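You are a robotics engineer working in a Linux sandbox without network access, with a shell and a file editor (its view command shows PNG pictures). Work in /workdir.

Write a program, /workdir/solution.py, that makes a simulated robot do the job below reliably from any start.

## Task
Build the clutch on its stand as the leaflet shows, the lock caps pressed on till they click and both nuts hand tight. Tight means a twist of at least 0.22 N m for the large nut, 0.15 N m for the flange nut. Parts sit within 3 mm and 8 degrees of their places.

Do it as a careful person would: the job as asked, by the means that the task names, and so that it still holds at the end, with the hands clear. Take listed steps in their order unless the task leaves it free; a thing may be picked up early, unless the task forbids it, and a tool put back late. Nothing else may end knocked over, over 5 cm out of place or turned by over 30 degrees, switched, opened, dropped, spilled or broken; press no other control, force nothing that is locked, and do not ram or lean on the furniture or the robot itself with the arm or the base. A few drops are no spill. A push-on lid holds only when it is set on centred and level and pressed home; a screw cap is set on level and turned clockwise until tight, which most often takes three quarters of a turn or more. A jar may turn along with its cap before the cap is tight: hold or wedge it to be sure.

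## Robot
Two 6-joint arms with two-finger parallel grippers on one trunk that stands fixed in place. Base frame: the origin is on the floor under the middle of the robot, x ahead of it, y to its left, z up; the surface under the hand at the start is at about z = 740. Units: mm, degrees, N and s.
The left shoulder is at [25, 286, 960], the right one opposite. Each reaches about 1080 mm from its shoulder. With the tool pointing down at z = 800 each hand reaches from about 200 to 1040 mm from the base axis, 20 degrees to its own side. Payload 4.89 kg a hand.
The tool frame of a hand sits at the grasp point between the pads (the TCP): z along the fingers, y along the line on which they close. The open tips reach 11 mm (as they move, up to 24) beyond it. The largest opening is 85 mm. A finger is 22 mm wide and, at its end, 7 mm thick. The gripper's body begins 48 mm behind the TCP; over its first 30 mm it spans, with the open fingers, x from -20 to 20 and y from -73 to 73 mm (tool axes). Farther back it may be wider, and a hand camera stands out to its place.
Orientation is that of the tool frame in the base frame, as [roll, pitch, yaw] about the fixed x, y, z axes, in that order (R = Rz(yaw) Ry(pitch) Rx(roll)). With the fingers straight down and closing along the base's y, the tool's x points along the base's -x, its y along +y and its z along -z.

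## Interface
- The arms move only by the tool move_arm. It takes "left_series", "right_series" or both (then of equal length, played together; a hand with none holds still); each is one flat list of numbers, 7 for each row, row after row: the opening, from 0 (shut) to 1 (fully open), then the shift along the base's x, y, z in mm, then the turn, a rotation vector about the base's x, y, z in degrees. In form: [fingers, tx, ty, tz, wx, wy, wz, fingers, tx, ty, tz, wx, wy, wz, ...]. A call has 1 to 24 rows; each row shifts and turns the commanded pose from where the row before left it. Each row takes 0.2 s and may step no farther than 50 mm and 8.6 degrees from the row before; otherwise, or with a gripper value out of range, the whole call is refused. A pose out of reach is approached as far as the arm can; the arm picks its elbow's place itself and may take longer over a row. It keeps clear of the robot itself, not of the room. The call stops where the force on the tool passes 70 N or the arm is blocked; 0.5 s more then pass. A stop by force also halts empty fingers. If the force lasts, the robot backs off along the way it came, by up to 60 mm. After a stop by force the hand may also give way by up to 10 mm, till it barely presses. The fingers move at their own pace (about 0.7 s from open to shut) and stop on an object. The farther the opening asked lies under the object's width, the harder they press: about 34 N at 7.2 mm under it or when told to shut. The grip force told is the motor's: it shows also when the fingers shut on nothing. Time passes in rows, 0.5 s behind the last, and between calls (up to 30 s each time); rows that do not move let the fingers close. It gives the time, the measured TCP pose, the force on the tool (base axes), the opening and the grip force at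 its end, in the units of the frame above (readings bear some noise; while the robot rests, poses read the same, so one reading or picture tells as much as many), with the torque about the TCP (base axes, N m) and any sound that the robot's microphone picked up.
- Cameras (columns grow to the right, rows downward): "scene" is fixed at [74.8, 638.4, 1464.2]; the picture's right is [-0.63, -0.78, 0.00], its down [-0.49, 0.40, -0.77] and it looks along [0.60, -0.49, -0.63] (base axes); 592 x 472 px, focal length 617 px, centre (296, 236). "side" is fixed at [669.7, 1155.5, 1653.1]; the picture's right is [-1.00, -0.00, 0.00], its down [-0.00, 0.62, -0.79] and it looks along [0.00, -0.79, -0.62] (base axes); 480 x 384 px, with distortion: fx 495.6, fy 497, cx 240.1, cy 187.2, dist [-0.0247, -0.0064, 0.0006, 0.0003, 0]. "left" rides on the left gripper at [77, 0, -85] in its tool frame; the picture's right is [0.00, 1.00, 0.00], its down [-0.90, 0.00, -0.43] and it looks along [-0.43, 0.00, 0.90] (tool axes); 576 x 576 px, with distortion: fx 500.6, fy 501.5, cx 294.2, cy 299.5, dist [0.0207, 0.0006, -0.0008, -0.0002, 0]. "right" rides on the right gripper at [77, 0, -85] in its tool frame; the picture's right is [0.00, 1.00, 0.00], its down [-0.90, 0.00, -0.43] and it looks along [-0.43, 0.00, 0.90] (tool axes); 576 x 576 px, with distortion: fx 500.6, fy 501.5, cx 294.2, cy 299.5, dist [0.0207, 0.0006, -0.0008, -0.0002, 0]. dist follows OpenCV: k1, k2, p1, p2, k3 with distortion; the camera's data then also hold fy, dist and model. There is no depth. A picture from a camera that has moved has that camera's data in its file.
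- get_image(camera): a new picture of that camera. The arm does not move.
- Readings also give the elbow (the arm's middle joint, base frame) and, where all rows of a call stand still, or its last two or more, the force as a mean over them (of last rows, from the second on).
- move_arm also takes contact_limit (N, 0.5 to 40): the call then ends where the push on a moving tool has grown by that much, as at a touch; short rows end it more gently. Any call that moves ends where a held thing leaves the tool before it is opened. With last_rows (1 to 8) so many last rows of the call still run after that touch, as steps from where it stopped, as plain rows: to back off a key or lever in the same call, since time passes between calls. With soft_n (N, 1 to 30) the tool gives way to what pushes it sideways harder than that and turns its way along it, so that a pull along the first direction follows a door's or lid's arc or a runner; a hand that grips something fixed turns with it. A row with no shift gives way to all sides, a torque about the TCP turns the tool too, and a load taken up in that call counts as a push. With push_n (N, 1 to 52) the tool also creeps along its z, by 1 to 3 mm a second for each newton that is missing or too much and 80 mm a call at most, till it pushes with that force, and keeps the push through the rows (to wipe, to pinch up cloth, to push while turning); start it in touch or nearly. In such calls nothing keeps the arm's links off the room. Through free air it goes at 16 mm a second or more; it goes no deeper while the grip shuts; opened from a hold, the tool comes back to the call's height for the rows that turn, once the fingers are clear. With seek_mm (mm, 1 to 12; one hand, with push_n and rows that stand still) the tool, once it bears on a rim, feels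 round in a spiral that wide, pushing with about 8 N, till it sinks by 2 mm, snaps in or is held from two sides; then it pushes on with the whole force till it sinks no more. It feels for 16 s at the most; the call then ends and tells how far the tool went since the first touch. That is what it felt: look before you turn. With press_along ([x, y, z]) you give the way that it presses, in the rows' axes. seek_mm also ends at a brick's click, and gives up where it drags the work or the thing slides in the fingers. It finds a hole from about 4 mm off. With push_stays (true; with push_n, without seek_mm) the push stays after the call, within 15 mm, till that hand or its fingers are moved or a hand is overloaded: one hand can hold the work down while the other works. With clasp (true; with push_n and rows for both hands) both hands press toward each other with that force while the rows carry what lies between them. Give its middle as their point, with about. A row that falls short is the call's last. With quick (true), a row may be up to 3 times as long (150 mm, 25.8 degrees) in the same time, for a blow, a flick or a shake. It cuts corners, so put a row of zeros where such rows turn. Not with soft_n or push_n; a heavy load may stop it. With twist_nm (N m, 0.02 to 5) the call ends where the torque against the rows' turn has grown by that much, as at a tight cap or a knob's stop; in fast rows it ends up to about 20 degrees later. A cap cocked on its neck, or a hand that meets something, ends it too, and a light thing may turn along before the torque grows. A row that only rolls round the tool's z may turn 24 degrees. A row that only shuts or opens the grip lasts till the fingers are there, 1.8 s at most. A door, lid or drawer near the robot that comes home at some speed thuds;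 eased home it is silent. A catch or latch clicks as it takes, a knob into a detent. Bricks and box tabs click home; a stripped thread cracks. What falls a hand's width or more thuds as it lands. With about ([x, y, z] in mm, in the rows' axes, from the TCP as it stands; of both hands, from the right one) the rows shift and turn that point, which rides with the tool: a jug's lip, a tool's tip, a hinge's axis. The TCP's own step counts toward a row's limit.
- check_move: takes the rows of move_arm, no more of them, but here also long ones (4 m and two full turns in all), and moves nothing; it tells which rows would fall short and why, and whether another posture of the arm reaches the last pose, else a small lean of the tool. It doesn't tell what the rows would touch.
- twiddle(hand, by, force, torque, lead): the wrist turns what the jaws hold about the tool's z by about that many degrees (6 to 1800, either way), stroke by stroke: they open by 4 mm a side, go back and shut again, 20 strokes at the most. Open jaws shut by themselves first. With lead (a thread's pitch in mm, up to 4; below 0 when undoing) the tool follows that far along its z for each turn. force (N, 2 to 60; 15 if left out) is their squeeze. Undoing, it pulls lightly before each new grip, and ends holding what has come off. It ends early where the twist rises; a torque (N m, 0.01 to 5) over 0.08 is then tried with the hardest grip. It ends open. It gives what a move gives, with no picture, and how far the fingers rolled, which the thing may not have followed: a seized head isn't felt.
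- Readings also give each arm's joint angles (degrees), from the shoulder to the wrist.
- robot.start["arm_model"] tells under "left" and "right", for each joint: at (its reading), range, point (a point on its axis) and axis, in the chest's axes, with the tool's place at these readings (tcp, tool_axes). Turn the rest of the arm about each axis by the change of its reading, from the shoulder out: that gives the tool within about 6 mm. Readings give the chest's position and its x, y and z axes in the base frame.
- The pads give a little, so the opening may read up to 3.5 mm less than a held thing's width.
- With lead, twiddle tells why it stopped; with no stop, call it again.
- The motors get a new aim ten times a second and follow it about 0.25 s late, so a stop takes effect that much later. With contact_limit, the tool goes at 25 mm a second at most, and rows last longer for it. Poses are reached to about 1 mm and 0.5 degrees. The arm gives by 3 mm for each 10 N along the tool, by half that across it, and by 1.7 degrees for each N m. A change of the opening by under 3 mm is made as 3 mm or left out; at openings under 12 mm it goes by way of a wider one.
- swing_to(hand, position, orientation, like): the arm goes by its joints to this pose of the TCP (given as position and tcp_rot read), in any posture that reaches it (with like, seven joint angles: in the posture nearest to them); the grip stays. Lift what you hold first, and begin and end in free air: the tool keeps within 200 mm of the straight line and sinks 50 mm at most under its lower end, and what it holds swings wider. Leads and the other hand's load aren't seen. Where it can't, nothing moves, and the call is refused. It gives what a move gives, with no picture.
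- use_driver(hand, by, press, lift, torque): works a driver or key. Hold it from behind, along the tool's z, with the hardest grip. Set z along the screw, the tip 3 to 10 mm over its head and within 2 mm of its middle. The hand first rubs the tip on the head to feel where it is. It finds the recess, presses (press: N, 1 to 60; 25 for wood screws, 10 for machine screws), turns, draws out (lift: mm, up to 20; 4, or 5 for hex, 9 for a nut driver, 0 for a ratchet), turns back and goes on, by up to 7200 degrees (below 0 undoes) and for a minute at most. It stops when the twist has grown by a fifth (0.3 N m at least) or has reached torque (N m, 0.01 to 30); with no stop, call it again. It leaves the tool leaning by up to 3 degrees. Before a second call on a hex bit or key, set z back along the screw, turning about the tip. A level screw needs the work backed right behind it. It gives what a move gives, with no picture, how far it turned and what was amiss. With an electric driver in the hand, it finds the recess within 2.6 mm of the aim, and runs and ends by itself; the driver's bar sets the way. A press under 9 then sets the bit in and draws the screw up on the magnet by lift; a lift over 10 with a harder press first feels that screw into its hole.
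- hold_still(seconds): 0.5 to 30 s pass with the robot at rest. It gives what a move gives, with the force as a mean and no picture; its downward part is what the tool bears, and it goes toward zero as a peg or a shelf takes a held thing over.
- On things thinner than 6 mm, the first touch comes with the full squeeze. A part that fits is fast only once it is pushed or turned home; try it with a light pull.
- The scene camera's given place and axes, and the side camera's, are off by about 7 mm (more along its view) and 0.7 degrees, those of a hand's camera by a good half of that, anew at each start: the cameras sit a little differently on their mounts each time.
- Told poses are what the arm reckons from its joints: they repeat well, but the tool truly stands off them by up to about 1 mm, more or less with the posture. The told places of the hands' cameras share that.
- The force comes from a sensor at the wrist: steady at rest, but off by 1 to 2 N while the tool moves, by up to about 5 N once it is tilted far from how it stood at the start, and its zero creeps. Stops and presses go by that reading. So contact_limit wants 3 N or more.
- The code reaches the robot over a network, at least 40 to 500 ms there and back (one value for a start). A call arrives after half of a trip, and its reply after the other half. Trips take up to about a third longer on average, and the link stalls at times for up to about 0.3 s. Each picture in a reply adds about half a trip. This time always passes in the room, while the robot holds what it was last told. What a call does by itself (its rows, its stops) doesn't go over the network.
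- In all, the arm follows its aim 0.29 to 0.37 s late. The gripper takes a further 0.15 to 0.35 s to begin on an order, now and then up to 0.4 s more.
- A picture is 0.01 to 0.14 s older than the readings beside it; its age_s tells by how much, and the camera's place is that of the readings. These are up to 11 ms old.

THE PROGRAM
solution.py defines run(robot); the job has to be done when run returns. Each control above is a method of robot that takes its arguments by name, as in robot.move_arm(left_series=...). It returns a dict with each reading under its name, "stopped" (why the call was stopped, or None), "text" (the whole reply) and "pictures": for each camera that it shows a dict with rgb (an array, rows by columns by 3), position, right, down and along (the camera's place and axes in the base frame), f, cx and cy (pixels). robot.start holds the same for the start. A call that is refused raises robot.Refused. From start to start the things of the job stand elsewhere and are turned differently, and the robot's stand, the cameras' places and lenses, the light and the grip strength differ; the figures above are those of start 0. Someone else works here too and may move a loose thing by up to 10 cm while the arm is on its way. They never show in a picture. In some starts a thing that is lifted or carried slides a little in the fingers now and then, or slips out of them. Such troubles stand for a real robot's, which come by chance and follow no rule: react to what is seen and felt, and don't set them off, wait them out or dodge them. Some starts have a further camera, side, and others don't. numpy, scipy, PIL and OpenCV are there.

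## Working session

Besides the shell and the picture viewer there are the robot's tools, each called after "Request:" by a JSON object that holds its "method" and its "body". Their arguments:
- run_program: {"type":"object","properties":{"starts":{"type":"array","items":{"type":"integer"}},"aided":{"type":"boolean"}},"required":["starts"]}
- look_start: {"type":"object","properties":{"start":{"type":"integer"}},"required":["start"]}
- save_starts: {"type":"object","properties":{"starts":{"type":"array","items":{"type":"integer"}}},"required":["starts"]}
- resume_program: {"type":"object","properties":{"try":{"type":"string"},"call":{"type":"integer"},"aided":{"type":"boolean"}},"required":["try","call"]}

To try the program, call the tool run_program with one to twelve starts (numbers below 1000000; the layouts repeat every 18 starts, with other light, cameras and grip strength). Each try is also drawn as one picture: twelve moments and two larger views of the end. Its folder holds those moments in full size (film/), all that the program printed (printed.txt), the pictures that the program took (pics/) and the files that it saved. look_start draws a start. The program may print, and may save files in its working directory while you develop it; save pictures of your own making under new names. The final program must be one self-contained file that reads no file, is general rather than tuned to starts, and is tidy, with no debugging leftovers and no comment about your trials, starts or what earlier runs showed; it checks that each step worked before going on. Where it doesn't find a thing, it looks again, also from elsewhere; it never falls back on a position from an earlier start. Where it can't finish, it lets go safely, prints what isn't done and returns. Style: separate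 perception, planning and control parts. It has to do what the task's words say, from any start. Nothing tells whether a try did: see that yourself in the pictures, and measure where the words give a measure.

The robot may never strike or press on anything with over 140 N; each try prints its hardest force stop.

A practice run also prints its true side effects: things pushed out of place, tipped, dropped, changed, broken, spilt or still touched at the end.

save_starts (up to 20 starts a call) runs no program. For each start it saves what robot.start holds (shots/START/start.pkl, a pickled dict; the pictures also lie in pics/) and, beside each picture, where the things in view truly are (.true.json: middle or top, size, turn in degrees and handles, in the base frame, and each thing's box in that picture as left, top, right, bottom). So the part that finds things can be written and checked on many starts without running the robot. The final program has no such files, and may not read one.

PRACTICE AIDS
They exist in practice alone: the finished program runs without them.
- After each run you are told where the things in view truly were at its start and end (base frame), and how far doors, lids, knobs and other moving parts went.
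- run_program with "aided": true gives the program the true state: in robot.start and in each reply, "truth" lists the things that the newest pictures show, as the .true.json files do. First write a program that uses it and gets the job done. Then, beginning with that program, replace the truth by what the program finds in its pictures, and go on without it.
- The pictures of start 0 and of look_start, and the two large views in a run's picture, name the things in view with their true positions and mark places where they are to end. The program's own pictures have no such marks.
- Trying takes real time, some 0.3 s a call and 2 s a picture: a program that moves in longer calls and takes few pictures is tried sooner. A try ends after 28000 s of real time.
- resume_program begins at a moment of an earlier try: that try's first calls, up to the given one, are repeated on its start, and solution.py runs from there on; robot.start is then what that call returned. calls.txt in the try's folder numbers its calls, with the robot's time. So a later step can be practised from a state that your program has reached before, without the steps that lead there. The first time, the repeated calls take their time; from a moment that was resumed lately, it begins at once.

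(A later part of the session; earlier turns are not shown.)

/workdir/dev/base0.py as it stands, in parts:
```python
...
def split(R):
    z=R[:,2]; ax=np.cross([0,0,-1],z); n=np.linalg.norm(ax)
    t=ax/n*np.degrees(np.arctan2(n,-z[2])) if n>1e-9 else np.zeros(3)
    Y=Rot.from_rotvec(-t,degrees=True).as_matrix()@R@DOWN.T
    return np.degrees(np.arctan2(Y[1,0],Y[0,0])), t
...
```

View /workdir/view/a.png

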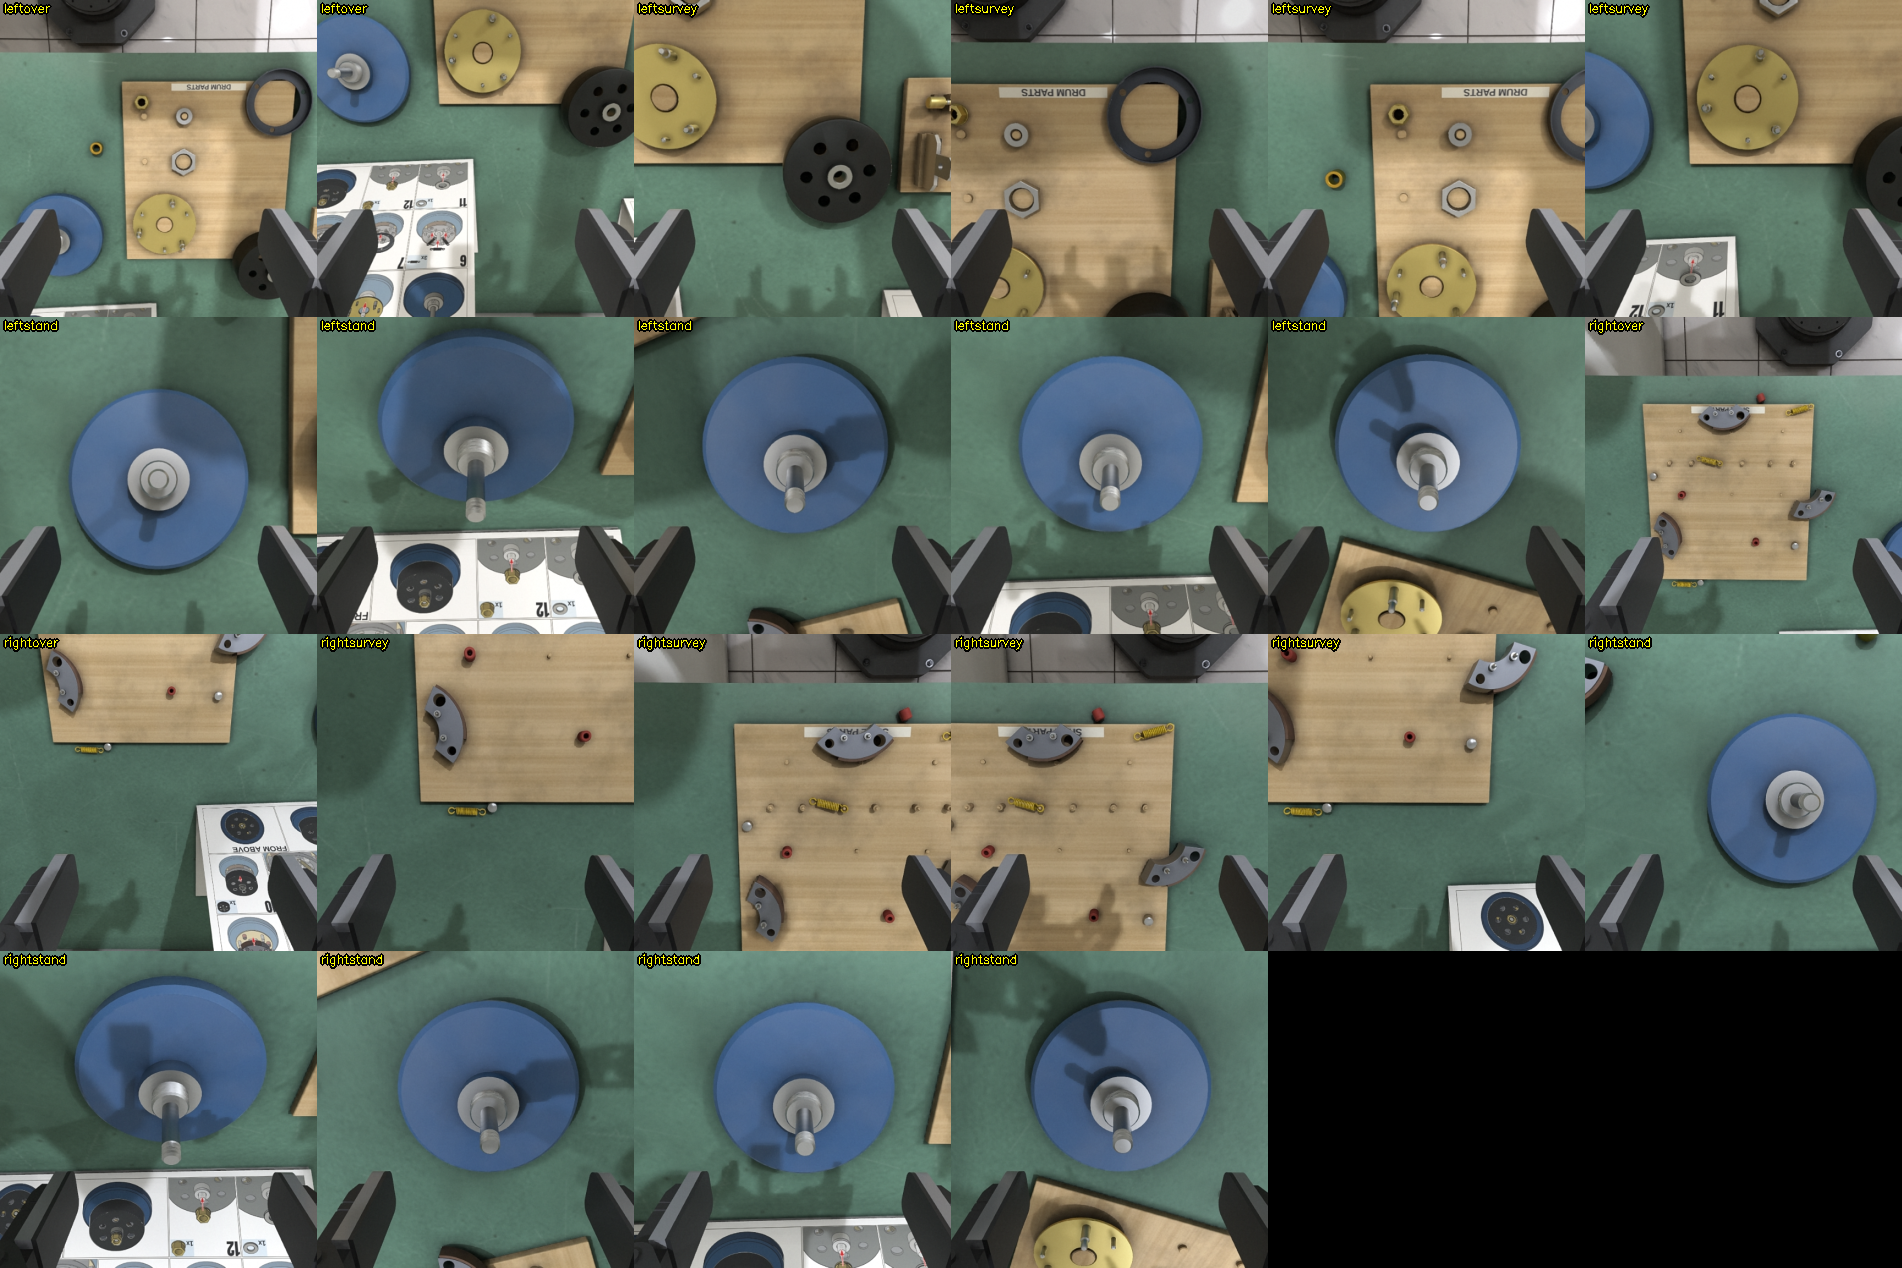

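View /workdir/view/b.png

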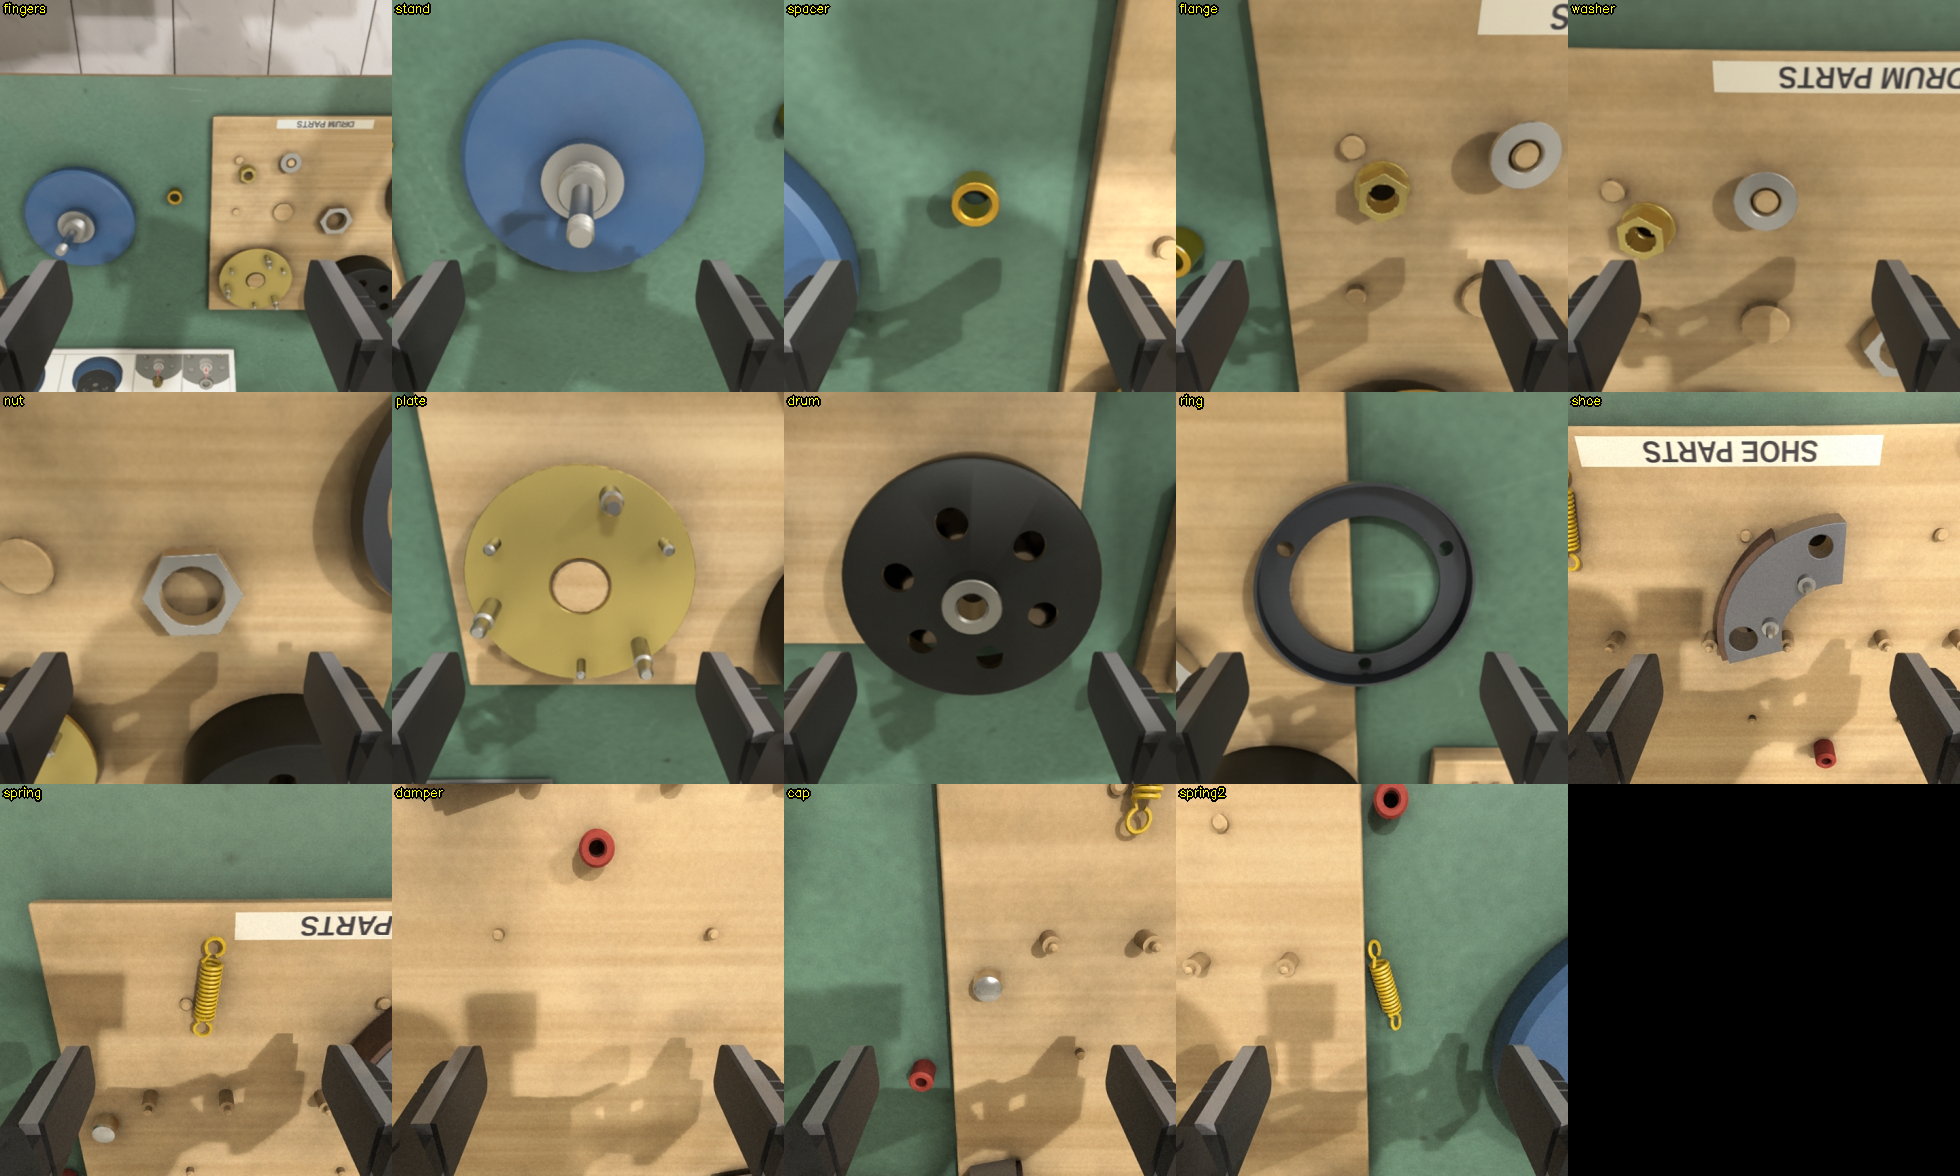

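Request:
{"method": "save_starts", "body": {"starts": [18,19,20,21,22,23,24,25,26,27,28,29,30,31,32,33,34,35]}}

```text
shots/18: start.pkl, pics/000_scene.true.json, pics/000_right.true.json, pics/000_left.true.json, pics/000_side.true.json
shots/19: start.pkl, pics/000_scene.true.json, pics/000_right.true.json, pics/000_left.true.json, pics/000_side.true.json
shots/20: start.pkl, pics/000_scene.true.json, pics/000_right.true.json, pics/000_left.true.json, pics/000_side.true.json
shots/21: start.pkl, pics/000_scene.true.json, pics/000_right.true.json, pics/000_left.true.json, pics/000_side.true.json
shots/22: start.pkl, pics/000_scene.true.json, pics/000_right.true.json, pics/000_left.true.json, pics/000_side.true.json
shots/23: start.pkl, pics/000_scene.true.json, pics/000_right.true.json, pics/000_left.true.json, pics/000_side.true.json
shots/24: start.pkl, pics/000_scene.true.json, pics/000_right.true.json, pics/000_left.true.json, pics/000_side.true.json
shots/25: start.pkl, pics/000_scene.true.json, pics/000_right.true.json, pics/000_left.true.json, pics/000_side.true.json
shots/26: start.pkl, pics/000_scene.true.json, pics/000_right.true.json, pics/000_left.true.json, pics/000_side.true.json
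shots/27: start.pkl, pics/000_scene.true.json, pics/000_right.true.json, pics/000_left.true.json, pics/000_side.true.json
shots/28: start.pkl, pics/000_scene.true.json, pics/000_right.true.json, pics/000_left.true.json, pics/000_side.true.json
shots/29: start.pkl, pics/000_scene.true.json, pics/000_right.true.json, pics/000_left.true.json, pics/000_side.true.json
shots/30: start.pkl, pics/000_scene.true.json, pics/000_right.true.json, pics/000_left.true.json, pics/000_side.true.json
shots/31: start.pkl, pics/000_scene.true.json, pics/000_right.true.json, pics/000_left.true.json, pics/000_side.true.json
shots/32: start.pkl, pics/000_scene.true.json, pics/000_right.true.json, pics/000_left.true.json, pics/000_side.true.json
shots/33: start.pkl, pics/000_scene.true.json, pics/000_right.true.json, pics/000_left.true.json, pics/000_side.true.json
shots/34: start.pkl, pics/000_scene.true.json, pics/000_right.true.json, pics/000_left.true.json, pics/000_side.true.json
shots/35: start.pkl, pics/000_scene.true.json, pics/000_right.true.json, pics/000_left.true.json, pics/000_side.true.json
```

```bash
cd /workdir && cat > dev/truth.py <<'E'
import json,glob,numpy as np
def things(s):
    out=[]
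    for f in sorted(glob.glob(f'/workdir/shots/{s}/pics/*.true.json')):
        for t in json.load(open(f))['things']:
            if not any(o['name']==t['name'] and np.allclose(o['centre'],t['centre'],atol=2) for o in out): out.append(t)
    return out
E
python3 -c "
import sys,pickle;sys.path.insert(0,'dev')
from truth import *
for s in range(18):
    A=things(s);B=things(s+18)
    st=[t for t in A if t['name']=='clutch stand'][0]['centre'];sb=[t for t in B if t['name']=='clutch stand'][0]['centre']
    d=max(min([np.linalg.norm(np.subtract(a['centre'],b['centre'])) for b in B if b['name']==a['name']] or [0]) for a in A)
    m=pickle.load(open(f'shots/{s}/start.pkl','rb'));am=m['arm_model']
    L=np.array(am['left']['point'][0][:2]);R=np.array(am['right']['point'][0][:2])
    dl=[np.hypot(*(t['centre'][:2]-L)) for t in A if t['name'].split()[-1] in('plate','drum','ring','spacer','washer','nut')]
    dr=[np.hypot(*(t['centre'][:2]-R)) for t in A if t['name'].split()[-1] in('shoe','spring','damper')]
    print(s,st,sb,round(d),m['chest position'],'stand L %.0f R %.0f'%(np.hypot(*(st[:2]-L)),np.hypot(*(st[:2]-R))),'partsL %.0f-%.0f R %.0f-%.0f'%(min(dl),max(dl),min(dr),max(dr)))
"
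```

```text
0 [687.0, -1.0, 787.0] [687.0, -1.0, 787.0] 0 [0.1, -0.0, 960.0] stand L 755 R 754 partsL 558-747 R 525-845
1 [578.0, -24.0, 787.0] [578.0, -24.0, 787.0] 0 [-0.0, -0.0, 959.9] stand L 682 R 652 partsL 359-655 R 330-621
2 [549.0, -54.0, 787.0] [549.0, -54.0, 787.0] 0 [-0.3, -0.0, 960.1] stand L 681 R 611 partsL 422-661 R 426-674
3 [789.0, -57.0, 787.0] [789.0, -57.0, 787.0] 0 [0.1, -0.2, 960.1] stand L 871 R 814 partsL 516-775 R 473-776
4 [623.0, 21.0, 787.0] [623.0, 21.0, 787.0] 0 [-0.2, -0.0, 959.9] stand L 690 R 715 partsL 430-613 R 348-676
5 [603.0, -29.0, 787.0] [603.0, -29.0, 787.0] 0 [-0.0, -0.1, 960.0] stand L 705 R 669 partsL 533-716 R 428-743
6 [691.0, 38.0, 787.0] [691.0, 38.0, 787.0] 0 [-0.1, 0.0, 960.0] stand L 738 R 780 partsL 489-704 R 474-766
7 [797.0, 25.0, 787.0] [797.0, 25.0, 787.0] 0 [0.0, -0.1, 960.1] stand L 836 R 861 partsL 634-882 R 598-852
8 [606.0, -114.0, 787.0] [606.0, -114.0, 787.0] 0 [-0.0, -0.0, 960.2] stand L 764 R 626 partsL 399-684 R 364-593
9 [669.0, 12.0, 787.0] [669.0, 12.0, 787.0] 0 [0.0, 0.0, 960.1] stand L 733 R 747 partsL 498-710 R 476-737
10 [486.0, 21.0, 787.0] [486.0, 21.0, 787.0] 0 [-0.0, -0.2, 960.1] stand L 584 R 613 partsL 341-619 R 306-577
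11 [707.0, 64.0, 787.0] [707.0, 64.0, 787.0] 209 [-0.0, -0.0, 960.1] stand L 738 R 808 partsL 420-700 R 422-709
12 [652.0, -61.0, 787.0] [652.0, -61.0, 787.0] 133 [-0.0, 0.2, 959.9] stand L 763 R 692 partsL 403-647 R 385-660
13 [732.0, -18.0, 787.0] [732.0, -18.0, 787.0] 0 [-0.1, 0.0, 959.9] stand L 802 R 783 partsL 563-777 R 480-808
14 [808.0, -6.0, 787.0] [808.0, -6.0, 787.0] 0 [-0.2, -0.0, 960.1] stand L 861 R 855 partsL 563-779 R 502-781
15 [580.0, 8.0, 787.0] [580.0, 8.0, 787.0] 0 [0.0, 0.0, 960.0] stand L 663 R 673 partsL 508-688 R 379-721
16 [477.0, -26.0, 787.0] [477.0, -26.0, 787.0] 0 [0.1, -0.1, 960.0] stand L 611 R 574 partsL 375-584 R 307-626
17 [689.0, -13.0, 787.0] [689.0, -13.0, 787.0] 0 [0.1, -0.1, 960.1] stand L 764 R 749 partsL 408-645 R 407-737
```

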